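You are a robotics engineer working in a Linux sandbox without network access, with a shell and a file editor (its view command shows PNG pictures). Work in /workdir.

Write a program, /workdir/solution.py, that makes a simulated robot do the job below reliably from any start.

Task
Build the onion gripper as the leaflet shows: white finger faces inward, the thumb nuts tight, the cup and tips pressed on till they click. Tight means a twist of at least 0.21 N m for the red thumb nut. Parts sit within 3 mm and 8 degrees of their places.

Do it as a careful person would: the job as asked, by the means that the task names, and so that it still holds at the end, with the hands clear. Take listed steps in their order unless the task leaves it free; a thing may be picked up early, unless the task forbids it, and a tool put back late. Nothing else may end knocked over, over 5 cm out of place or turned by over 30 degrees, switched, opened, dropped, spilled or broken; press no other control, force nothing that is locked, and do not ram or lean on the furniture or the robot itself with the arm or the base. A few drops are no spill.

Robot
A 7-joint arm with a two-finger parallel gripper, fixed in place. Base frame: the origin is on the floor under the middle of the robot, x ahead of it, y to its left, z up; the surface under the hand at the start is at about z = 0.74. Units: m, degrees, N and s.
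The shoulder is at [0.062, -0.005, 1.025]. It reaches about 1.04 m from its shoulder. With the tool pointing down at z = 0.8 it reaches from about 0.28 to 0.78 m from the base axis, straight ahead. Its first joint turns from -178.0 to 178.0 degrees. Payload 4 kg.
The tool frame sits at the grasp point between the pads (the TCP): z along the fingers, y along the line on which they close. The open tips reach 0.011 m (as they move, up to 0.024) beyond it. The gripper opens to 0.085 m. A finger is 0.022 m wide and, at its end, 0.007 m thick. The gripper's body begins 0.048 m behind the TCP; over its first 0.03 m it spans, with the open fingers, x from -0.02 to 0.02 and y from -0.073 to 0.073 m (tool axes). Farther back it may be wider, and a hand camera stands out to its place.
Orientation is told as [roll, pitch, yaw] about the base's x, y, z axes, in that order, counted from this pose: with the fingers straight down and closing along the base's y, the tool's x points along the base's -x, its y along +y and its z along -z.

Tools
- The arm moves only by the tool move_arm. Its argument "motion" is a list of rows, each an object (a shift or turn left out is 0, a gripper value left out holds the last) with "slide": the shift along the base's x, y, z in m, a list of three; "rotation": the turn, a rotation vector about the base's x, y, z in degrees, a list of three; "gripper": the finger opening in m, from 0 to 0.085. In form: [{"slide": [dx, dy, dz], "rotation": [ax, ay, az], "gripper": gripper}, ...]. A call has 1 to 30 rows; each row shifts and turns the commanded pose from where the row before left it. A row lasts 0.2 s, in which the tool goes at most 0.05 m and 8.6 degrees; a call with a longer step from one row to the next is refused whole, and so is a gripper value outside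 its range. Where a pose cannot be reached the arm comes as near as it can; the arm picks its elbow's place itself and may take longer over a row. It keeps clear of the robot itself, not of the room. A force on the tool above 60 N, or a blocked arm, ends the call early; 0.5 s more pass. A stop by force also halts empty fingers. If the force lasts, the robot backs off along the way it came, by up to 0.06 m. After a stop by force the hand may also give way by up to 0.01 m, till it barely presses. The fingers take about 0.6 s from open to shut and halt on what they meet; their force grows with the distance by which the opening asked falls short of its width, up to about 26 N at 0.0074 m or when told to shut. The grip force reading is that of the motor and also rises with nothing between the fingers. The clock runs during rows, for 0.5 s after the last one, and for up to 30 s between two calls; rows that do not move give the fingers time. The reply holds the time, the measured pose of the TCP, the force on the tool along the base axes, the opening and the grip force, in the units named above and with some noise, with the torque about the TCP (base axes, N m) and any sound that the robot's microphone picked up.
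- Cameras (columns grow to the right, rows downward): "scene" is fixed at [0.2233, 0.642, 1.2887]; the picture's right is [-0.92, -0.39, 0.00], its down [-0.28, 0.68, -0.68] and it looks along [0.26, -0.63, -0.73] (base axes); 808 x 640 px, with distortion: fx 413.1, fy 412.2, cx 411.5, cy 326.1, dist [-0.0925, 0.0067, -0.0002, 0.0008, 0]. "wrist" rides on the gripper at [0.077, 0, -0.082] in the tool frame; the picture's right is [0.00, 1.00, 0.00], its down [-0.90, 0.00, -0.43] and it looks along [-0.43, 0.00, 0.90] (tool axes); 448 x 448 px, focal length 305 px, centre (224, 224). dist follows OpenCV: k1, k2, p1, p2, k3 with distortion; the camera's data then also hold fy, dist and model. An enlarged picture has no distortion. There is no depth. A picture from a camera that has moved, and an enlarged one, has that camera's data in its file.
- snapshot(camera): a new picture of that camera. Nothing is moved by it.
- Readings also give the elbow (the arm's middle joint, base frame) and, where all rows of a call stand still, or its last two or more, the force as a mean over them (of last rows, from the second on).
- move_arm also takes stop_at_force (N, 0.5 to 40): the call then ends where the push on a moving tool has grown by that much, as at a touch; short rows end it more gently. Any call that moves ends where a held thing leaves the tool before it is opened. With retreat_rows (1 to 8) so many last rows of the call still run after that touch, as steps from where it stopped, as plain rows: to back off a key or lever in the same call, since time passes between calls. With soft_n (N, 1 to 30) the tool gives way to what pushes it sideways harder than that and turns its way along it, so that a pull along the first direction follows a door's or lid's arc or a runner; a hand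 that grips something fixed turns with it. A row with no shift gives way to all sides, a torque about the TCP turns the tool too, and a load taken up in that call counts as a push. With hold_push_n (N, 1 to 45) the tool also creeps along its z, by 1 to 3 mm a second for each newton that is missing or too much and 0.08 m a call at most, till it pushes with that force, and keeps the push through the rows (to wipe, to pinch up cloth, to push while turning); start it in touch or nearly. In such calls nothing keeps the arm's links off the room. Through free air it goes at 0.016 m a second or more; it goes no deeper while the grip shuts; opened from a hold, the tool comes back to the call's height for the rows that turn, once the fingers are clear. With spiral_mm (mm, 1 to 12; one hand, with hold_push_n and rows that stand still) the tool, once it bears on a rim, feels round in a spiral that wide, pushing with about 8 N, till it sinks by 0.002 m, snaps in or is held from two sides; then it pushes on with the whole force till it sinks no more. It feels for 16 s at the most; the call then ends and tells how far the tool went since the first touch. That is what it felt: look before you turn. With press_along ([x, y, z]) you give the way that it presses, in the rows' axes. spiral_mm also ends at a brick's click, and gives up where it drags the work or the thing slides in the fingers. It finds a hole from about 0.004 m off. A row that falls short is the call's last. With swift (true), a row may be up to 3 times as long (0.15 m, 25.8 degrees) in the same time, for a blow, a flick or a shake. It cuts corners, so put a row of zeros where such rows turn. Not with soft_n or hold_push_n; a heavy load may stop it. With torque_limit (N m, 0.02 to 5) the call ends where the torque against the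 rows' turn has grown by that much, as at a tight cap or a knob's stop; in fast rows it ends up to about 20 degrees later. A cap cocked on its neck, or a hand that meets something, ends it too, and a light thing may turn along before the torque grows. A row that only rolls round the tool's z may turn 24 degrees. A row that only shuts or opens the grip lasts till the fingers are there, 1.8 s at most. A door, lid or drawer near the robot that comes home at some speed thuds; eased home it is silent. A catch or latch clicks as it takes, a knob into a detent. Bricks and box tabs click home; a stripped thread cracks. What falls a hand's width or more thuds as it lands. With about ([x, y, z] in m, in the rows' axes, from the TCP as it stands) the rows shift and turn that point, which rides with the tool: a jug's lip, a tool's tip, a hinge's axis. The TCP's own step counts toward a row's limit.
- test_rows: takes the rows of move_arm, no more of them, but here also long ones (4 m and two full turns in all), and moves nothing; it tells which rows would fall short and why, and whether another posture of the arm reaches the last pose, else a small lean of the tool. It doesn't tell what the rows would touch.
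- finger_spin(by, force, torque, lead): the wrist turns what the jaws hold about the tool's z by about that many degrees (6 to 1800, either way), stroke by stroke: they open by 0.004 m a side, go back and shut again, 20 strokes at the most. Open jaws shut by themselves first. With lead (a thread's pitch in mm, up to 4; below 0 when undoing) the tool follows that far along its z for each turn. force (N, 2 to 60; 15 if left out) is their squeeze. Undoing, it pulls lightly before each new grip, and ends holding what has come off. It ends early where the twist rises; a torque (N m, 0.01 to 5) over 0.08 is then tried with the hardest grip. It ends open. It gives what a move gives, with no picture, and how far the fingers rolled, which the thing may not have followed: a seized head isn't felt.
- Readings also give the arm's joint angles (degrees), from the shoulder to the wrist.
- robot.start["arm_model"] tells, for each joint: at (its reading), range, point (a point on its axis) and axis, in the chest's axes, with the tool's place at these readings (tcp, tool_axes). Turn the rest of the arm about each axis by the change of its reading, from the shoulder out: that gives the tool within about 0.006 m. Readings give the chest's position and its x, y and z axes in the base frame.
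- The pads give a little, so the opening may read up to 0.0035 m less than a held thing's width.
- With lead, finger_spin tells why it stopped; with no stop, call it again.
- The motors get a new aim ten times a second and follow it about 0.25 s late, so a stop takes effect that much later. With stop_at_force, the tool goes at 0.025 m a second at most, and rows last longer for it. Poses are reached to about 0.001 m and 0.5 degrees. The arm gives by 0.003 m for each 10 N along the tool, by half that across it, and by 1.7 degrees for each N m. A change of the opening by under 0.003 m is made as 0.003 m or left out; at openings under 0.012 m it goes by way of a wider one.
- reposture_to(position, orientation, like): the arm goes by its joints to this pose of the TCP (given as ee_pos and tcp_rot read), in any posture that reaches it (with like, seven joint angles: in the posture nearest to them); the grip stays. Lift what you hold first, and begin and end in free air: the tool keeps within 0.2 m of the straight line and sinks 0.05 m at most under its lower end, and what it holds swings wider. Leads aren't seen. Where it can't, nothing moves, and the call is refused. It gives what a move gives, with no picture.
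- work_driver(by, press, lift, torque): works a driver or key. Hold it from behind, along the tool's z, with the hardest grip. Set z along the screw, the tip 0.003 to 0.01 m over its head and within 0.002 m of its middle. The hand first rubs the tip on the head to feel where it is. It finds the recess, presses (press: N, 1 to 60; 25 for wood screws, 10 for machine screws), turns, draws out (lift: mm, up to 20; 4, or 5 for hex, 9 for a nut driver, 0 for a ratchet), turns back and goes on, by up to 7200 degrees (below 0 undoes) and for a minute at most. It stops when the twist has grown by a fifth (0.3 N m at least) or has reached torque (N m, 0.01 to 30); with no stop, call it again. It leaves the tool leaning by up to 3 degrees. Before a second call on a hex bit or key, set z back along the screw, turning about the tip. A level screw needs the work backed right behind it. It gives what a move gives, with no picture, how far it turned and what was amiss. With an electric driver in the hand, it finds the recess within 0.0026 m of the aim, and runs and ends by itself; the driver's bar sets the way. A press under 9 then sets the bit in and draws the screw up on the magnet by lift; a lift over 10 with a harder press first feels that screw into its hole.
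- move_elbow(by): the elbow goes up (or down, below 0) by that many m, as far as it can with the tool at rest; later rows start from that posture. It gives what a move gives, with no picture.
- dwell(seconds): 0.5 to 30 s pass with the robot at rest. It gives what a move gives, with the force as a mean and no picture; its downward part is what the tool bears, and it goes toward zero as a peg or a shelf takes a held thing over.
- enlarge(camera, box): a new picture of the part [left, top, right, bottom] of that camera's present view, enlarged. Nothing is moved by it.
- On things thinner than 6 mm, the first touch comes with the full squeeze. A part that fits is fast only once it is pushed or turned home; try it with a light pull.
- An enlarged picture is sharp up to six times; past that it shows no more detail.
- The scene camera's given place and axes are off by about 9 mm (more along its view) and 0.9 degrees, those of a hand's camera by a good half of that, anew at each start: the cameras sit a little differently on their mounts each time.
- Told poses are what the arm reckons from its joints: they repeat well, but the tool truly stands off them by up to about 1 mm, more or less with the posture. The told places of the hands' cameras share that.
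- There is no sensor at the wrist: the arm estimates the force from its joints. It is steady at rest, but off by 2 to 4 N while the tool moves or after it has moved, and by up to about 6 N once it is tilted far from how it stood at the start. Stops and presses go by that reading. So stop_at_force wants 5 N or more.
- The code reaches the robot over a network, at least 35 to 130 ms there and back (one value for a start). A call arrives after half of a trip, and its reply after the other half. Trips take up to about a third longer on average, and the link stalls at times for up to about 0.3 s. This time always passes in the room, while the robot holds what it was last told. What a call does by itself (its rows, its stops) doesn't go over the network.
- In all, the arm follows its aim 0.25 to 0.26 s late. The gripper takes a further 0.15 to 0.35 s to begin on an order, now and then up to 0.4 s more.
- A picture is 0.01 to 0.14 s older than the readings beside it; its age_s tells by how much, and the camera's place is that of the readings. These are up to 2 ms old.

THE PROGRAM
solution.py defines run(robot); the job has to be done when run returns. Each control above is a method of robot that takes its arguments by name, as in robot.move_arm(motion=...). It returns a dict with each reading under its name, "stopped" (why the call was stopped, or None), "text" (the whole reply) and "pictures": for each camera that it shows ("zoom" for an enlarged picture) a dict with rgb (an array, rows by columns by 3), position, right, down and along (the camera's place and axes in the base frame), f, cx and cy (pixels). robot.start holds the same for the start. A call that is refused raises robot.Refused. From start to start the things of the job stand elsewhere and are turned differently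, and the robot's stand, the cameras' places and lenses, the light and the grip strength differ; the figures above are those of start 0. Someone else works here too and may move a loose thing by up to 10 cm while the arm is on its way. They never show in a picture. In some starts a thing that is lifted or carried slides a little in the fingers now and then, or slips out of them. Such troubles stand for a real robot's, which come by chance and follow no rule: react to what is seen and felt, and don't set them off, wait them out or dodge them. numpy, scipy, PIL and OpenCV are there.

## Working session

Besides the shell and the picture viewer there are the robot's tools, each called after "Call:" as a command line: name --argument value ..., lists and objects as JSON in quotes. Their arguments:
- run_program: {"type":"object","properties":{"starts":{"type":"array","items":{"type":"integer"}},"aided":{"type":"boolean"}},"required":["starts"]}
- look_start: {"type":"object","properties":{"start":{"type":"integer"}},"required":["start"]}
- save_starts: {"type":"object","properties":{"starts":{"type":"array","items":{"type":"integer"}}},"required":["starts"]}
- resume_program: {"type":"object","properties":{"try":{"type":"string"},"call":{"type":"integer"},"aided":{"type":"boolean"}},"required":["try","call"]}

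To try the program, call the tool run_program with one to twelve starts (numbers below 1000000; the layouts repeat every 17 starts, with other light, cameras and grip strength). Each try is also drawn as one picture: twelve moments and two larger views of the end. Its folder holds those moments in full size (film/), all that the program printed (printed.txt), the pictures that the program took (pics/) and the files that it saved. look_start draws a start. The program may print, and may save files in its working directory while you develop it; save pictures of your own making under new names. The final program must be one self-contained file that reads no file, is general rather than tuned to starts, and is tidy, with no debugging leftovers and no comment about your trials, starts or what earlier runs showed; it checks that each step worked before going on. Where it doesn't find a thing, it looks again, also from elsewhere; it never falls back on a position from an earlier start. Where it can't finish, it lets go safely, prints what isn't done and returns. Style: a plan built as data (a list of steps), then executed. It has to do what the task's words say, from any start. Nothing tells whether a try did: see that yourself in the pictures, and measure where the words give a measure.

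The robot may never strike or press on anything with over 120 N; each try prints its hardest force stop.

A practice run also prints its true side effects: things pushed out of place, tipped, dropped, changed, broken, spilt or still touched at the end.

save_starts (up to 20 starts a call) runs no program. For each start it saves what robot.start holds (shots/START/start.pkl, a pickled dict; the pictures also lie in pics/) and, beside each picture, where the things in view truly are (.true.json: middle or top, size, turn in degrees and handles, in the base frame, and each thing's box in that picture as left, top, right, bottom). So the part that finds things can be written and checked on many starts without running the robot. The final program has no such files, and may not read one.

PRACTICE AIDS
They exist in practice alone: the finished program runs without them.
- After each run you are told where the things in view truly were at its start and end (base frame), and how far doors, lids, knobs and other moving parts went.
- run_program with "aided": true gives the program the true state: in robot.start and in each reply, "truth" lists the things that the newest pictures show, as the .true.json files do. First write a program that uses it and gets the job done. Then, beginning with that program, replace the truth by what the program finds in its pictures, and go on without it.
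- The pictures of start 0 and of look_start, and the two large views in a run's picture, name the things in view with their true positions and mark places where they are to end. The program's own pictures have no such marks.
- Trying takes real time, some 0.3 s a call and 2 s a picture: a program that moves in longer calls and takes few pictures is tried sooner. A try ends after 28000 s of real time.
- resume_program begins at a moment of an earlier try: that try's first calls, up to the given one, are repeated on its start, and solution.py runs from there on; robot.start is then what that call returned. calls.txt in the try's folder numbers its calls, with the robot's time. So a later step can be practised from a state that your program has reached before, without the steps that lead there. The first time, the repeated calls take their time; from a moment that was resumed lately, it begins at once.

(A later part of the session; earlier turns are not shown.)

```bash
cd /workdir/dev; cat a_head.py b_shapes.py
```

```text
"""Builds the onion gripper from its kit, in the order of the leaflet."""
from copy import copy
from dataclasses import dataclass, field, replace

import cv2
import numpy as np
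from scipy.ndimage import gaussian_filter1d
from scipy.optimize import least_squares
from scipy.spatial.transform import Rotation

MM = 0.001


# ---------------------------------------------------------------- poses

def turn(x=0.0, y=0.0, z=0.0):
    """The matrix of a rotation vector given in degrees."""
    return cv2.Rodrigues(np.radians([x, y, z]))[0]


def frame(position=(0, 0, 0), rotation=None):
    pose = np.eye(4)
    pose[:3, 3] = position
    if rotation is not None:
        pose[:3, :3] = rotation
    return pose


def standing(x, y, z, yaw=0.0):
    return frame((x, y, z), turn(z=yaw))


def shifted(pose, x=0.0, y=0.0, z=0.0):
    return frame((x, y, z)) @ pose


def nudged(pose, step):
    """The pose shifted (mm) and turned (degrees) along its own axes."""
    return pose @ frame(np.asarray(step[:3]) * MM, turn(*step[3:]))


def carry(pose, points):
    return np.asarray(points, float) @ pose[:3, :3].T + pose[:3, 3]


def inverse(pose):
    return frame(-pose[:3, 3] @ pose[:3, :3], pose[:3, :3].T)


def turn_between(a, b):
    return Rotation.from_matrix(b[:3, :3] @ a[:3, :3].T).as_rotvec(degrees=True)


def offset(a, b):
    """The nudge that takes pose a to pose b."""
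    change = inverse(a) @ b
    return np.append(change[:3, 3] / MM, turn_between(np.eye(4), change))


def yaw_of(pose):
    return np.degrees(np.arctan2(pose[1, 0], pose[0, 0]))


def lean_of(pose):
    return np.degrees(np.arccos(np.clip(pose[2, 2], -1, 1)))


def bearing(point):
    return np.degrees(np.arctan2(point[1], point[0]))


def heading(angle):
    return np.array([np.cos(np.radians(angle)), np.sin(np.radians(angle)), 0.0])


def wrap(angle, period=360.0):
    return (angle + period / 2) % period - period / 2


def apart(a, b):
    """The level distance between two poses."""
    return float(np.linalg.norm(a[:2, 3] - b[:2, 3]))


# ---------------------------------------------------------------- the kit (mm)

def circle(radius, z, x=0.0, y=0.0, count=32):
    a = np.linspace(0, 2 * np.pi, count, endpoint=False)
    return np.stack([x + radius * np.cos(a), y + radius * np.sin(a), np.full(count, z)], 1) * MM


def oblong(length, width, z, x=0.0, y=0.0, corner=0.05):
    a = np.radians(np.add.outer([0, 90, 180, 270], np.linspace(0, 90, 5))).ravel()
    sx, sy = np.repeat([1, -1, -1, 1], 5), np.repeat([1, 1, -1, -1], 5)
    return np.stack([x + sx * (length / 2 - corner) + corner * np.cos(a),
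                     y + sy * (width / 2 - corner) + corner * np.sin(a), np.full(20, z)], 1) * MM


def lathe(*profile):
    return np.vstack([circle(radius, z) for radius, z in profile])


def block(length, width, bottom, top, corner):
    return np.vstack([oblong(length, width, z, corner=corner) for z in (bottom, top)])


def fourfold(points):
    return [points @ turn(z=a).T for a in (0, 90, 180, 270)]


@dataclass
class Shape:
    """A part's look: convex solids, the rims of its holes and patches of another colour.

    Holes and rims face up, but for those at the foot.
    `rings` (weight, height, inner and outer radius) tell where its colour shows and where it doesn't.
    """
    colour: str
    solids: list
    rings: list
    holes: list = field(default_factory=list)
    patches: list = field(default_factory=list)
    rims: list = field(default_factory=list)
    mirrors: bool = False
    above: float = -1             # what lies below this height is hidden


@dataclass(eq=False)
class Kind:
    """A kind of part. Lengths are in mm, heights are counted from its foot."""
    name: str
    count: int
    shape: Shape
    height: float
    radius: float                 # of its footprint, round the rectangle `half`
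    half: tuple = (0, 0)
    period: float = 0             # it looks the same after a turn by this angle; 0: round
    width: float = 0              # between the pads
    tips: float = 0               # the height of the fingertips in the grip
    waist: tuple = (0, 0)         # where it may be gripped from the side
    rights: float = 0             # let go at this lean, it still drops onto its foot


PALM = Kind('palm', 1, Shape(
    'teal', [oblong(150, 150, 36, corner=8)], [(0.5, 36, 18, 34), (0.5, 36, 66, 74), (-1, 36, 110, 120)],
    fourfold(oblong(21, 27, 36, x=50)) + [circle(8.5, 36)]), 36, 8, (67, 67), 90)
STEM = Kind('stem', 1, Shape(
    'brass', [lathe((6.5, 0), (7.5, 1), (7.5, 12)), lathe((16, 12), (16, 26)), lathe((8, 26), (8, 54)),
              lathe((5, 54), (5, 60.8), (3.8, 62))],
    [(0.7, 24, 9, 14), (0.3, 54, 0, 6), (-0.7, 20, 22, 26)],
    rims=[circle(16, 26), circle(8, 54), circle(3.8, 62), circle(6.5, 0)], mirrors=True),
    62, 16, width=16, tips=39, waist=(43, 54))
SLEEVE = Kind('sleeve', 4, Shape(
    'white', [lathe((8, 0.3), (8, 14))], [(1, 14, 4.5, 7), (-0.5, 14, 0, 2.5), (-0.5, 12, 11, 14)],
    patches=[circle(8.2, 14)], rims=[circle(radius, z) for radius in (7.6, 3.52) for z in (0, 14)], mirrors=True),
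    14, 8, width=16, tips=3.5, waist=(0, 14), rights=30)
FINGER = Kind('finger', 4, Shape(
    'blue', [block(25, 19, 0, 12, 1), np.vstack([block(32, 26, 13, 25, 2), block(30, 24, 12, 26, 1)]),
             np.vstack([oblong(21.6, 16.6, 26, corner=2), oblong(19.4, 14.4, 84.5, corner=2),
                        oblong(17.4, 12.4, 85.5, corner=1)]), lathe((5, 85), (5, 92.8), (3.8, 94))],
    [(0.6, 24, 9, 13), (0.4, 88, 0, 6), (-0.7, 20, 25, 29)],
    patches=[np.vstack([oblong(19, 1, 38, y=-9), oblong(19, 1, 84, y=-8)])]),
    94, 3, (13, 10), 180, width=20, tips=62, waist=(50, 66))
PLATE = Kind('plate', 1, Shape(
    'grey', [oblong(150, 150, 6, corner=8)], [(1, 6, 15, 36), (-1, 6, 0, 9)],
    rims=fourfold(oblong(19.6, 24.6, 6, x=50)) + fourfold(circle(3.75, 6, 58, 58)) + [circle(11.75, 6)],
    mirrors=True),
    6, 8, (67, 67), 90, width=63.25, tips=-5)
NUT = Kind('nut', 4, Shape(
    'red', [lathe((8, 0), (8, 4)), lathe((13.55, 4), (13.55, 16))], [(1, 16, 5, 12), (-0.7, 12, 19, 23)],
    [circle(3.3, 16), circle(3.3, 0)], rims=[circle(8, 0)]),
    16, 14, width=27, tips=5, waist=(4, 16), rights=20)
CUP = Kind('cup', 1, Shape(
    'green', [lathe((13.1, 0), (13.1, 9)), lathe((12.5, 10), (16.5, 13.6), (12.5, 17)),
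              lathe((12.5, 17.3), (16.5, 20.8), (12.5, 24.3)), lathe((12.5, 23.5), (17.5, 29), (17.5, 29.5))],
    [(1, 27, 0, 14), (-0.7, 22, 23, 27)], [circle(5.5, 0)], rims=[circle(13.1, 0)]),
    30, 17.5, width=35, tips=8, waist=(12, 29), rights=20)
TIP = Kind('tip', 4, Shape(
    'orange', [lathe((11.6, 0), (11.6, 15.5), (10.8, 18.5), (9.2, 21), (5.5, 23), (1, 23.8))],
    [(1, 14, 0, 10), (-0.7, 12, 16, 20)], [circle(5.4, 0)]),
    24, 11.6, width=23, tips=6, waist=(0, 16), rights=30)

STUD = Kind('stud', 4, Shape(
    'grey', [lathe((3, 36), (3, 67.2), (2.2, 68))], [], rims=[circle(2.2, 68)], mirrors=True, above=57), 68, 3)
STEM_TOP = replace(STEM, shape=replace(STEM.shape, solids=STEM.shape.solids[2:], above=34))
FINGER_TOP = replace(FINGER, shape=replace(FINGER.shape, solids=FINGER.shape.solids[2:], rims=[circle(3.8, 94)],
                                           above=45))
KINDS = (STEM, SLEEVE, FINGER, PLATE, NUT, CUP, TIP)
CORNERS = [(58, 58), (-58, 58), (-58, -58), (58, -58)]

TRAY_FLOOR = 4 * MM               # above the table
RAIL_TOP = 18 * MM


@dataclass(eq=False)
class Thing:
    kind: Kind
    pose: np.ndarray
    studied: bool = False         # seen closely from three sides

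    def middle(self):
        return carry(self.pose, [0, 0, self.kind.height * MM / 2])

    def points(self):
        return carry(self.pose, np.vstack(self.kind.shape.solids))
```

```bash
cd /workdir/dev; cat c_vision.py
```

```text
# ---------------------------------------------------------------- pictures

HUES = {'teal': (182, 17, 0.25), 'blue': (215, 16, 0.40), 'green': (135, 25, 0.28),
        'red': (357, 14, 0.40), 'orange': (24, 16, 0.42), 'brass': (38, 15, 0.40)}
HAZE = 0.09                       # the grey that lies over a picture's shadows
SIDE, HOLE, RIM = range(3)
EDGE_WEIGHT = 0.1                 # neighbouring points of an edge share their errors


def likeness(rgb, colour):
    """How well each pixel has that colour, from 0 to 1."""
    hsv = cv2.cvtColor(np.ascontiguousarray(rgb, np.float32), cv2.COLOR_RGB2HSV)
    hue, saturation, value = hsv[..., 0], hsv[..., 1], hsv[..., 2]
    if colour not in HUES:
        return np.clip((0.42 - saturation) / 0.1, 0, 1) * np.clip((value - 0.25) / 0.1, 0, 1)
    middle, spread, pale = HUES[colour]
    saturation = saturation * value / np.maximum(value - HAZE, 0.05)
    return (np.clip((spread - np.abs(wrap(hue - middle))) / 8 + 0.5, 0, 1)
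            * np.clip((saturation - pale) / 0.16 + 0.5, 0, 1) * np.clip((value - 0.1) / 0.06, 0, 1))


class View:
    """A picture with its camera; `mount` corrects the camera's told pose."""

    def __init__(self, picture, mount=np.eye(4), balance=(1.0, 1.0, 1.0)):
        axes = np.stack([picture['right'], picture['down'], picture['along']], 1)
        self.told = frame(picture['position'], Rotation.from_matrix(axes).as_matrix())
        self.pose = self.told @ mount
        self.f, self.centre = picture['f'], np.array([picture['cx'], picture['cy']])
        rgb = np.asarray(picture['rgb'], np.float32) / 255 * np.float32(balance)
        if picture.get('dist') is not None:
            lens = np.array([[self.f, 0, self.centre[0]], [0, picture.get('fy', self.f), self.centre[1]], [0, 0, 1]])
            rgb = cv2.undistort(rgb, lens, np.asarray(picture['dist'], float))
        self.rgb = rgb
        self.size = np.array(rgb.shape[1::-1])
        self.open = np.pad(np.ones(self.size[::-1] - 10, np.uint8), 5)

    def behind(self, solids):
        """This view without what the solids hide."""
        view = copy(self)
        view.open = self.open.copy()
        for solid in solids:
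            corners = cv2.convexHull(np.clip(self.project(solid), -5000, 5000).astype(np.int32))
            cv2.fillConvexPoly(view.open, corners, 0)
            cv2.polylines(view.open, [corners], True, 0, 6)
        return view

    def shows(self, pixels):
        column, row = np.clip(pixels, 0, self.size - 1).astype(int).T
        return self.open[row, column] > 0

    def project(self, points, pose=None):
        local = carry(inverse(self.pose if pose is None else pose), points)
        return self.f * local[..., :2] / np.maximum(local[..., 2:], 1e-3) + self.centre

    def on_level(self, pixel, z):
        ray = self.pose[:3, :3] @ np.append((np.asarray(pixel) - self.centre) / self.f, 1)
        return self.pose[:3, 3] + ray * (z - self.pose[2, 3]) / min(ray[2], -1e-3)

    def pixels_per_mm(self, point):
        return self.f * MM / max(carry(inverse(self.pose), point)[2], 0.02)

    def inside(self, pixels, margin=0):
        return np.all((pixels > margin) & (pixels < self.size - margin), axis=-1)

    def from_above(self, image, corner, cell, count):
        """The image as a map of count by count level cells (mm), which begins at the corner."""
        lens = np.array([[self.f, 0, self.centre[0] - 0.5], [0, self.f, self.centre[1] - 0.5], [0, 0, 1]])
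        grid = np.column_stack([[cell * MM, 0, 0, 0], [0, cell * MM, 0, 0], np.append(corner, 1)])
        return cv2.warpPerspective(image, lens @ inverse(self.pose)[:3] @ grid, (count, count),
                                   flags=cv2.INTER_LINEAR | cv2.WARP_INVERSE_MAP)

    def sample(self, pixels, image=None):
        grid = (np.asarray(pixels) - 0.5).astype(np.float32)
        return cv2.remap(self.rgb if image is None else image, grid[..., 0], grid[..., 1], cv2.INTER_LINEAR)


def depth_in(polygon, pixels):
    """How far each pixel lies within a convex polygon (below 0: outside)."""
    sides = np.diff(polygon, axis=0, append=polygon[:1])
    inward = sides[:, ::-1] * [-1, 1] / (np.hypot(*sides.T)[:, None] + 1e-9)
    return (pixels @ inward.T - np.sum(inward * polygon, 1)).min(1)


def hull_of(view, pose, points):
    pixels = view.project(carry(pose, points))
    order = cv2.convexHull(pixels.astype(np.float32), returnPoints=False).ravel()
    return points[order], pixels[order]


def outline(view, shape, pose):
    """Points on the part's visible edges, their outward normals in the picture, and the sort of each edge."""
    solids = [hull_of(view, pose, solid) for solid in shape.solids]
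    eye = carry(inverse(pose), view.pose[:3, 3])

    def facing(rings):
        return [hull_of(view, pose, ring) for ring in rings
                if (eye[2] - ring[0, 2]) * (1 if ring[0, 2] else -1) > 0.2 * np.linalg.norm(eye)]

    loops = ([(SIDE, *solid) for solid in solids] + [(HOLE, *hole) for hole in facing(shape.holes)]
             + [(RIM, *rim) for rim in facing(shape.rims)])
    patches = [hull_of(view, pose, patch)[1] for patch in shape.patches]
    found = []
    for k, (sort, corners, pixels) in enumerate(loops):
        following = np.arange(1, len(pixels) + 1) % len(pixels)
        sides = pixels[following] - pixels
        lengths = np.hypot(*sides.T) + 1e-9
        ends = np.cumsum(lengths)
        count = int(min(max(ends[-1] / 3, 12), 160))
        along = (np.arange(count) + 0.5) * ends[-1] / count
        side = np.searchsorted(ends, along)
        points = corners[side] + (1 - (ends[side] - along) / lengths[side])[:, None] * (corners[following] - corners)[side]
        at = view.project(carry(pose, points))
        normals = sides[side, ::-1] * [1, -1] / lengths[side, None] * (-1 if sort == HOLE else 1)
        keep = view.shows(at) & (points[:, 2] > shape.above * MM)
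        for j, (others, other) in enumerate(solids):
            if (sort == SIDE and j != k) or (sort == RIM and 0 < corners[0, 2] < others[:, 2].max() - 1e-4):
                keep &= depth_in(other, at) < -1
        for patch in patches if sort == SIDE else ():
            keep &= depth_in(patch, at) < -3
        found.append((points[keep], normals[keep], np.full(keep.sum(), sort)))
    return [np.concatenate(column) for column in zip(*found)]


def find_edges(view, shape, pose, reach):
    """The picture's edges within `reach` mm of the outline: model points, normals, pixels, points tried."""
    points, normals, sort = outline(view, shape, pose)
    if not len(points):
        return points, normals, normals, 0
    at, sort = view.project(carry(pose, points)), sort[:, None]
    span = max(2.0, reach * view.pixels_per_mm(pose[:3, 3]))
    steps = np.arange(-np.ceil(span) - 4, np.ceil(span) + 4.1, 0.5)
    line = at[:, None] + steps[:, None] * normals[:, None]
    across = normals[:, None, ::-1] * [1, -1]
    profile = sum(view.sample(line + k * across) for k in (-1, 0, 1)) / 3
    slope = gaussian_filter1d(profile, 1.8, axis=1, order=1)
    strength, gate = np.linalg.norm(slope, axis=2), 1.0
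    if not shape.mirrors:
        like = likeness(profile, shape.colour)
        darkening = np.maximum(-slope.mean(2), 0) * 1.7
        strength = np.where(sort == HOLE, darkening, strength)
        gate = np.roll(like, 7, 1) * np.where(sort == SIDE, 1 - np.roll(like, -7, 1), 1)
    peak = (strength >= np.roll(strength, 1, 1)) & (strength > np.roll(strength, -1, 1))
    score = strength * gate * peak * (np.abs(steps) <= span) * view.inside(line, 2)
    best = np.clip((score * (1 - 0.4 * np.abs(steps) / span)).argmax(1), 1, len(steps) - 2)
    rows = np.arange(len(at))
    before, top, after = (strength[rows, best + k] for k in (-1, 0, 1))
    shift = steps[best] + 0.25 * np.clip((before - after) / (before - 2 * top + after - 1e-9), -1, 1)
    good = score[rows, best] > 0.006
    return points[good], normals[good], (at + shift[:, None] * normals)[good], len(at)


def misfit(view, edges, pose, camera=None):
    """How far (mm) each found edge lies from the outline of the part at that pose."""
    points, normals, pixels, _ = edges
    gap = np.sum((view.project(carry(pose, points), camera) - pixels) * normals, 1)
    return gap / view.pixels_per_mm(pose[:3, 3])


def misfit_slopes(view, edges, pose):
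    """How the misfit changes as the part is nudged."""
    points, normals, _, _ = edges
    relative = inverse(view.pose) @ pose
    local = carry(relative, points)
    pull = np.column_stack([normals, -np.sum(normals * local[:, :2], 1) / local[:, 2]]) * view.f / local[:, 2:]
    pull = pull @ relative[:3, :3] / view.pixels_per_mm(pose[:3, 3])
    return np.hstack([pull * MM, np.radians(np.cross(points, pull))])


def soften(residuals, scale):
    """Residuals reshaped so that their squares follow a Cauchy loss."""
    return np.sign(residuals) * np.sqrt(np.log1p((residuals / scale) ** 2))


def solve_pose(sights, guess, freedom, scale=0.25, start=None):
    """The pose that best fits the edges found in some views.

    `freedom` tells how far each of the pose's six values may plausibly be off; 0 holds it fixed.
    """
    freedom = np.asarray(freedom, float)
    free = freedom > 0
    values = offset(guess, guess if start is None else start) * free
    for _ in range(8):
        pose = nudged(guess, values)
        gaps = np.concatenate([misfit(view, edges, pose) for view, edges in sights])
        slopes = np.vstack([misfit_slopes(view, edges, pose) for view, edges in sights])[:, free]
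        weighted = slopes.T * EDGE_WEIGHT / (scale ** 2 + gaps ** 2)
        step = np.linalg.solve(weighted @ slopes + np.diag(freedom[free] ** -2),
                               weighted @ gaps + values[free] / freedom[free] ** 2)
        values[free] -= step
        if np.abs(step).max() < 0.02:
            break
    return nudged(guess, values)


def fit(views, shape, guess, freedom, reaches=(3.0, 1.5, 0.8)):
    """Fits a pose to the pictures' edges; returns it with the share of the outline that agrees."""
    pose = guess
    for reach in reaches:
        sights = [(view, find_edges(view, shape, pose, reach)) for view in views]
        if sum(len(edges[0]) for _, edges in sights) < 12:
            return guess, 0.0
        pose = solve_pose(sights, guess, freedom, reach / 3, pose)
    agreeing = sum(np.sum(np.abs(misfit(view, edges, pose)) < max(0.5, 1 / view.pixels_per_mm(pose[:3, 3])))
                   for view, edges in sights)
    return pose, agreeing / sum(edges[3] for _, edges in sights)


def best_fit(views, shape, guesses, freedom, reaches):
    return max((fit(views, shape, guess, freedom, reaches) for guess in guesses), key=lambda result: result[1])
```

```bash
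cd /workdir/dev; cat d_seek.py e_arm.py
```

```text
# ---------------------------------------------------------------- finding parts

def evidence(view, colour):
    """A picture that is high where the colour shows; for white and grey, the brightness."""
    if colour in HUES:
        return likeness(view.rgb, colour)
    bright = view.rgb.mean(2) / np.percentile(view.rgb.mean(2), 90)
    return (bright * (0.3 + 0.7 * likeness(view.rgb, colour))).astype(np.float32)


def likely_places(view, kind, level, centre, radius):
    """The places on that level, near the centre, where the part's colour pattern shows; the best first."""
    cell = {PALM: 3.0, PLATE: 3.0, SLEEVE: 1.25}.get(kind, 2.0)
    count = int((radius / MM + kind.shape.rings[-1][3]) / cell)
    corner = np.asarray(centre) - count * cell * MM

    def from_above(image, height):
        return view.from_above(image, np.append(corner, level + height * MM), cell, 2 * count + 1)

    image, score = evidence(view, kind.shape.colour), 0
    for weight, height, inner, outer in kind.shape.rings:
        span = np.arange(-int(outer / cell), int(outer / cell) + 1) * cell
        ring = np.hypot(*np.meshgrid(span, span))
        ring = ((ring >= inner) & (ring <= outer)).astype(np.float32)
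        score = score + weight * cv2.filter2D(from_above(image, height), -1, ring / ring.sum())
    score = cv2.GaussianBlur(score, (0, 0), 1.5 / cell) * from_above(view.open, kind.height / 2)
    peaks = score == cv2.dilate(score, np.ones((int(15 / cell) | 1,) * 2, np.uint8))
    rows, columns = np.nonzero(peaks & (score > (0.4 if kind.shape.colour in HUES else 0.1)))
    places = (corner + np.column_stack([columns, rows]) * cell * MM)[np.argsort(-score[rows, columns])]
    return places[np.linalg.norm(places - centre, axis=1) < radius][:kind.count + 6]


def square_yaw(view, kind, place):
    """The yaw of the palm or the plate, from the four openings round its middle."""
    angles = np.radians(np.arange(0, 360, 3))
    ring = np.stack([circle(radius, kind.height, count=120) for radius in (46, 50, 54)])
    values = view.sample(view.project(carry(place, ring)), evidence(view, kind.shape.colour)).mean(0)
    return np.degrees(np.angle(-np.sum(values * np.exp(4j * angles)))) / 4


def locate(view, kind, near, radius, freedom):
    """The palm or the plate within the radius of a pose: its pose, with the nearest yaw, and the agreement."""
    fits = [(near, 0.0)]
    for x, y in likely_places(view, kind, near[2, 3], near[:2, 3], radius)[:3]:
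        yaw = square_yaw(view, kind, standing(x, y, near[2, 3]))
        guess = standing(x, y, near[2, 3], yaw_of(near) + wrap(yaw - yaw_of(near), 90))
        fits.append(fit([view], kind.shape, guess, freedom, (8, 4, 2, 1)))
        if fits[-1][1] > 0.8:
            break
    return max(fits, key=lambda result: result[1])


def face_shows(view, pose):
    """Above 0 if the picture bears out the finger's white face at its -y side, below 0 if at the other."""
    grid = np.stack([[(x, 0, z) for x in (-6, -3, 0, 3, 6)] for z in (48, 55, 62, 69, 76)]).astype(float)
    ray = carry(inverse(pose), view.pose[:3, 3]) - [0, 0, 0.06]
    side = np.sign(ray[1])
    pixels = view.project(carry(pose, (grid + [0, side * 8.5, 0]) * MM))
    blue = likeness(view.sample(pixels), 'blue').mean()
    return side * (2 * blue - 1) * abs(ray[1]) / np.linalg.norm(ray)


def face_forward(views, pose):
    """The finger's pose, turned round if its white face is at the other side."""
    return pose if sum(face_shows(view, pose) for view in views) >= 0 else nudged(pose, [0, 0, 0, 0, 0, 180])


def seek(view, kind, level, centre, radius):
    """All parts of a kind that stand on about that level, near the centre."""
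    found = []
    freedom = [8, 8, 1, 0, 0, 15 if kind.period else 0]
    for x, y in likely_places(view, kind, level, centre, radius):
        place = standing(x, y, level)
        if any(apart(place, thing.pose) < (2 * kind.radius + kind.half[1]) * MM for thing in found):
            continue
        yaws = {0: [0], 180: range(0, 180, 30)}.get(kind.period) or [square_yaw(view, kind, place)]
        pose, agreement = best_fit([view], kind.shape, [standing(x, y, level, yaw) for yaw in yaws], freedom, (5, 2.5, 1.5))
        if kind is FINGER:
            pose, agreement = fit([view], kind.shape, face_forward([view], pose), freedom, (2, 1.2))
        if agreement > 0.6:
            found.append(Thing(kind, pose))
    return found


def resting(kind, rotation, middle, level):
    """The part's pose with that rotation, its middle over the point and its lowest point on the level."""
    lowest = (np.vstack(kind.shape.solids) @ rotation[2]).min()
    return frame(np.append(middle - rotation[:2, 2] * kind.height * MM / 2, level - lowest), rotation)


def lying_guesses(view, kind, level, centre, radius):
    """For each way that the part may lie, the pose near the centre that covers its colour best, with a score."""
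    cell, span = 1.5, int((kind.height / 2 + 24) / 1.5)
    count = int(radius / MM / cell) + span
    corner = np.append(centre - count * cell * MM, level + 0.012)
    image = evidence(view, kind.shape.colour)
    shown = view.from_above(view.open.astype(np.float32), corner, cell, 2 * count + 1)
    image = view.from_above(image, corner, cell, 2 * count + 1) * shown
    within = np.hypot(*(np.indices(image.shape) - count)) * cell * MM < radius
    lying = [turn(z=yaw) @ turn(y=90) @ turn(z=roll)
             for roll in ((0, 90) if kind.period else (0,)) for yaw in range(0, 360, 15)]
    upright = [turn(z=yaw) for yaw in range(0, kind.period or 1, 30)] + [turn(y=180)]
    guesses = []
    for rotation in lying + upright:
        stamp = np.zeros((2 * span + 1,) * 2, np.uint8)
        for solid in kind.shape.solids:
            corners = carry(resting(kind, rotation, np.zeros(2), 0), solid)[:, :2] / MM / cell + span
            cv2.fillConvexPoly(stamp, cv2.convexHull(np.round(corners).astype(np.int32)), 1)
        round_it = cv2.dilate(stamp, np.ones((11, 11))) - cv2.dilate(stamp, np.ones((5, 5)))
        inside, outside = (cv2.filter2D(image, -1, part / part.sum()) for part in (stamp, round_it))
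        if kind.shape.colour not in HUES:
            seen = cv2.filter2D(shown, -1, round_it / round_it.sum())
            outside = np.where(seen > 0.5, outside / (seen + 1e-6), 1)
        score = (inside - outside) * within
        row, column = np.unravel_index(score.argmax(), score.shape)
        guesses.append((score.max(), resting(kind, rotation, corner[:2] + np.array([column, row]) * cell * MM, level)))
    return sorted(guesses, key=lambda guess: -guess[0])


def plate_guesses(view, level, centre, radius):
    """Level poses near the centre, at some heights, that show the plate's pattern."""
    places = [standing(x, y, z) for z in level + np.array([0, 12, 24, 45, 70, 110]) * MM
              for x, y in likely_places(view, PLATE, z, centre, radius)[:2]]
    guesses = [place @ standing(0, 0, 0, square_yaw(view, PLATE, place)) for place in places]
    fits = [fit([view], PLATE.shape, guess, [8, 8, 8, 10, 10, 10], (8, 4, 2)) for guess in guesses]
    return sorted(((agreement, pose) for pose, agreement in fits), key=lambda guess: -guess[0])


def fit_lying(views, kind, guesses):
    """The part's pose, however it lies, from the guess that fits best; with the agreement."""
    freedom = [8, 8, 8, 20, 20, 20 if kind.period else 0]
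    for reaches, keep in (((7, 4), 8), ((3, 1.5, 0.8), 1)):
        fits = [fit(views, kind.shape, guess, freedom, reaches) for guess in guesses]
        fits = sorted(fits, key=lambda result: -result[1])[:keep]
        guesses = [pose for pose, _ in fits]
    pose, agreement = fits[0]
    if kind is SLEEVE and lean_of(pose) > 90:
        pose = nudged(pose, [0, 0, kind.height, 180, 0, 0])
    if lean_of(pose) < 12:
        upright, as_good = fit(views, kind.shape, standing(*pose[:3, 3], yaw_of(pose)), np.multiply(freedom, [1, 1, 1, 0, 0, 1]))
        if as_good > agreement - 0.1:
            return (face_forward(views, upright) if kind is FINGER else upright), as_good
    return pose, agreement


# ---------------------------------------------------------------- the arm

FINGERS_DOWN = np.diag([-1.0, 1.0, -1.0])
CAMERA = frame((0.077, 0, -0.082), np.array([[0, -0.903, -0.43], [1, 0, 0], [0, -0.43, 0.903]]))
CAMERA_LEAN = 25.5                # the tool's lean at which its camera looks straight down
SHOULDER = np.array([0.06, 0, 1.025])
WRIST_TO_TCP = 0.3095
REACH = 0.716                     # from the shoulder to the wrist
WIDE_OPEN = 0.085


class Setback(Exception):
    """A step did not work as meant."""


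def hand(position, yaw, lean=0.0):
    """A tool pose. At yaw 0 the camera is at the -x side; `lean` points the fingers towards that side."""
    return frame(position, turn(z=yaw) @ turn(y=lean) @ FINGERS_DOWN)


def hand_yaw(tool):
    return bearing(tool[:3, 1]) - 90


def wrist_of(tool):
    return tool[:3, 3] - WRIST_TO_TCP * tool[:3, 2] - SHOULDER


def winding(tool):
    """The tool's yaw against the arm's direction; the last joint's ends lie near 0 and 360."""
    return (hand_yaw(tool) - bearing(wrist_of(tool))) % 360


def reachable(tool):
    return 0.28 < np.linalg.norm(wrist_of(tool)) < REACH and 25 < winding(tool) < 335


def within_reach(tool):
    """The pose, drawn towards the robot as far as the arm's length asks."""
    wrist = wrist_of(tool)
    excess = np.linalg.norm(wrist[:2]) - np.sqrt(REACH ** 2 - wrist[2] ** 2)
    return shifted(tool, *(-max(0.0, excess) * heading(bearing(wrist))))


def lifted(tool, height):
    return within_reach(shifted(tool, z=height - tool[2, 3])) if height > tool[2, 3] else tool


def tilt_of(tool):
    """How far the tool is from pointing straight down."""
    return 180 - lean_of(tool)


def tip_reach(opening):
    """How far the fingertips stand out beyond the TCP; they swing on an arc."""
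    return np.sqrt(0.0575 ** 2 - (opening / 2 - 0.0055) ** 2) - 0.0333


def gripper_solids(opening):
    """The hand as convex solids in the tool frame: the eight of the fingers, then body, wrist, camera and box."""
    gap, tip = opening / 2 / MM, tip_reach(opening) / MM
    knuckle = 63 + 10 * opening / WIDE_OPEN

    def prism(half_width, corners):
        return np.array([(x, y, z) for x in (-half_width, half_width) for y, z in corners]) * MM

    def box(xs, ys, zs):
        return np.array([(x, y, z) for x in xs for y in ys for z in zs]) * MM

    finger = [box((-11, 11), (gap, gap + 7), (tip - 38, tip)),
              box((-9, 9), (gap + 7, gap + 14), (tip - 42, tip - 4)),
              prism(19.5, [(gap + 2, tip - 38), (gap + 13, tip - 38), (gap + 15, tip - 46), (20, -78), (6, -78)]),
              prism(13.5, [(gap + 14, tip - 42), (gap + 27, tip - 45.5), (gap + 31, tip - 49),
                           (knuckle, -66), (knuckle, -88), (gap + 14, -60)])]
    return (finger + [solid * [1, -1, 1] for solid in finger]
            + [box((-20, 20), (-35, 35), (-85, -48)), box((-33, 33), (-36, 36), (-220, -90)),
               box((60, 106), (-17, 17), (-120, -74)), box((-76, -38), (-19, 19), (-125, -76))])


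def between(a, b, share):
    rotation = Rotation.from_matrix(b[:3, :3] @ a[:3, :3].T).as_rotvec() * share
    return frame(a[:3, 3] + share * (b[:3, 3] - a[:3, 3]), Rotation.from_rotvec(rotation).as_matrix() @ a[:3, :3])


def straight(a, b, step=0.035):
    """Poses from a (left out) to b, a row apart."""
    count = int(max(np.linalg.norm(b[:3, 3] - a[:3, 3]) / step, np.linalg.norm(turn_between(a, b)) / 8)) + 1
    return [between(a, b, (k + 1) / count) for k in range(count)]


class Arm:
    """Moves the tool. `tool` is its measured pose, `aim` the commanded one."""

    def __init__(self, robot):
        self.robot = robot
        self.read(robot.start)
        self.aim = self.tool.copy()
        self.held = None              # the part in the hand, with its pose in the tool's frame

    def read(self, reply):
        self.reply = reply
        rotation = Rotation.from_euler('xyz', reply['tcp_rot'], degrees=True).as_matrix()
        self.tool = frame(reply['ee_pos'], rotation @ FINGERS_DOWN)
        self.opening = reply['grip_width']
        self.force = np.array(reply['contact_force'], float)
        self.stopped = reply['stopped']

    def command(self, rows, **options):
        """Runs rows; tells whether they ran to their end."""
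        self.read(self.robot.move_arm(motion=rows, **options))
        if self.held and (self.opening < 0.4 * self.held.kind.width * MM or 'left the tool' in str(self.stopped)):
            kind, self.held, self.aim = self.held.kind, None, self.tool.copy()
            raise Setback('the %s slipped out of the hand' % kind.name)
        return not self.stopped

    def follow(self, poses, opening=None, **options):
        """Goes through the poses, a row each; tells whether it got to the last."""
        for first in range(0, len(poses), 30):
            rows = []
            for pose in poses[first:first + 30]:
                rows.append({'slide': (pose[:3, 3] - self.aim[:3, 3]).tolist(),
                             'rotation': turn_between(self.aim, pose).tolist()})
                self.aim = pose
            if opening is not None:
                rows[0]['gripper'] = float(opening)
            done = self.command(rows, **options)
            astray = np.linalg.norm(self.aim[:3, 3] - self.tool[:3, 3]) > 0.004
            self.aim = between(self.aim, self.tool, 1.0 if astray or not done else 0.3)
            if not done:
                return False
        return True

    def move(self, pose, step=0.035, **options):
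        return self.follow(straight(self.aim, pose, step), **options)

    def must_follow(self, poses, **options):
        if not self.follow(poses, **options):
            raise Setback('the arm stopped: %s' % self.stopped)

    def settle(self, pose, within=0.45 * MM):
        """Moves to the pose and corrects what the joints' friction leaves over."""
        self.must_follow(straight(self.aim, pose, 0.012))
        for _ in range(4):
            miss, twist = pose[:3, 3] - self.tool[:3, 3], turn_between(self.tool, pose)
            if np.linalg.norm(miss * [1, 1, 0.5]) < within and np.linalg.norm(twist) < 0.5:
                break
            self.command([{'slide': (0.5 * miss).tolist(), 'rotation': (0.5 * twist).tolist()}])
        self.aim = between(pose, self.tool, 0.3)

    def swing(self, a, b):
        """Poses from a to b round the shoulder, turning the way that the last joint allows."""
        joint = self.reply['joint angles'][6] + 180
        start = joint + wrap(winding(a) - joint)
        round_by = wrap(bearing(wrist_of(b)) - bearing(wrist_of(a)))
        turn_by = winding(b) - start + round_by
        level_b = frame(b[:3, 3], turn(z=-turn_by) @ b[:3, :3])
        radii = [np.linalg.norm(wrist_of(pose)[:2]) for pose in (a, b)]
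        count = int(max(np.linalg.norm(b[:3, 3] - a[:3, 3]) / 0.033,
                        np.hypot(turn_by, np.linalg.norm(turn_between(a, level_b))) / 8)) + 1
        poses = []
        for share in np.arange(1, count + 1) / count:
            pose = between(a, level_b, share)
            pose[:3, :3] = turn(z=share * turn_by) @ pose[:3, :3]
            wrist = (radii[0] + share * (radii[1] - radii[0])) * heading(bearing(wrist_of(a)) + share * round_by)
            pose[:2, 3] += (wrist - wrist_of(pose))[:2]
            poses += straight(poses[-1] if poses else a, pose, 0.048)
        return poses

    def travel(self, pose, height, opening=None):
        """Goes up to the height, over, and down to the pose."""
        a, b = lifted(self.aim, height), lifted(pose, height)
        up = straight(self.aim, a, 0.025) if a[2, 3] > self.aim[2, 3] else []
        down = straight(b, pose, 0.025) if b[2, 3] > pose[2, 3] else []
        if opening is not None and up:
            self.must_follow(up)
            up = []
        self.must_follow(up + self.swing(a, b) + down, opening=opening)

    def twist(self, angle, centre=None, **options):
        """Turns the tool about the upright line through its TCP, or through the centre."""
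        count = int(abs(angle) / (22.6 if centre is None else 8)) + 1
        pivot = frame(self.aim[:3, 3] if centre is None else centre)
        return self.follow([pivot @ standing(0, 0, 0, angle * (k + 1) / count) @ inverse(pivot) @ self.aim
                            for k in range(count)], **options)

    def feel_in(self, push, width):
        """Presses down and feels round in a spiral (mm) for the way in."""
        self.command([{}] * 3, hold_push_n=push, spiral_mm=width, press_along=[0, 0, -1])
        self.aim = self.tool.copy()

    def grip(self, opening):
        self.command([{'gripper': float(np.clip(opening, 0, WIDE_OPEN))}])
        return self.opening
```

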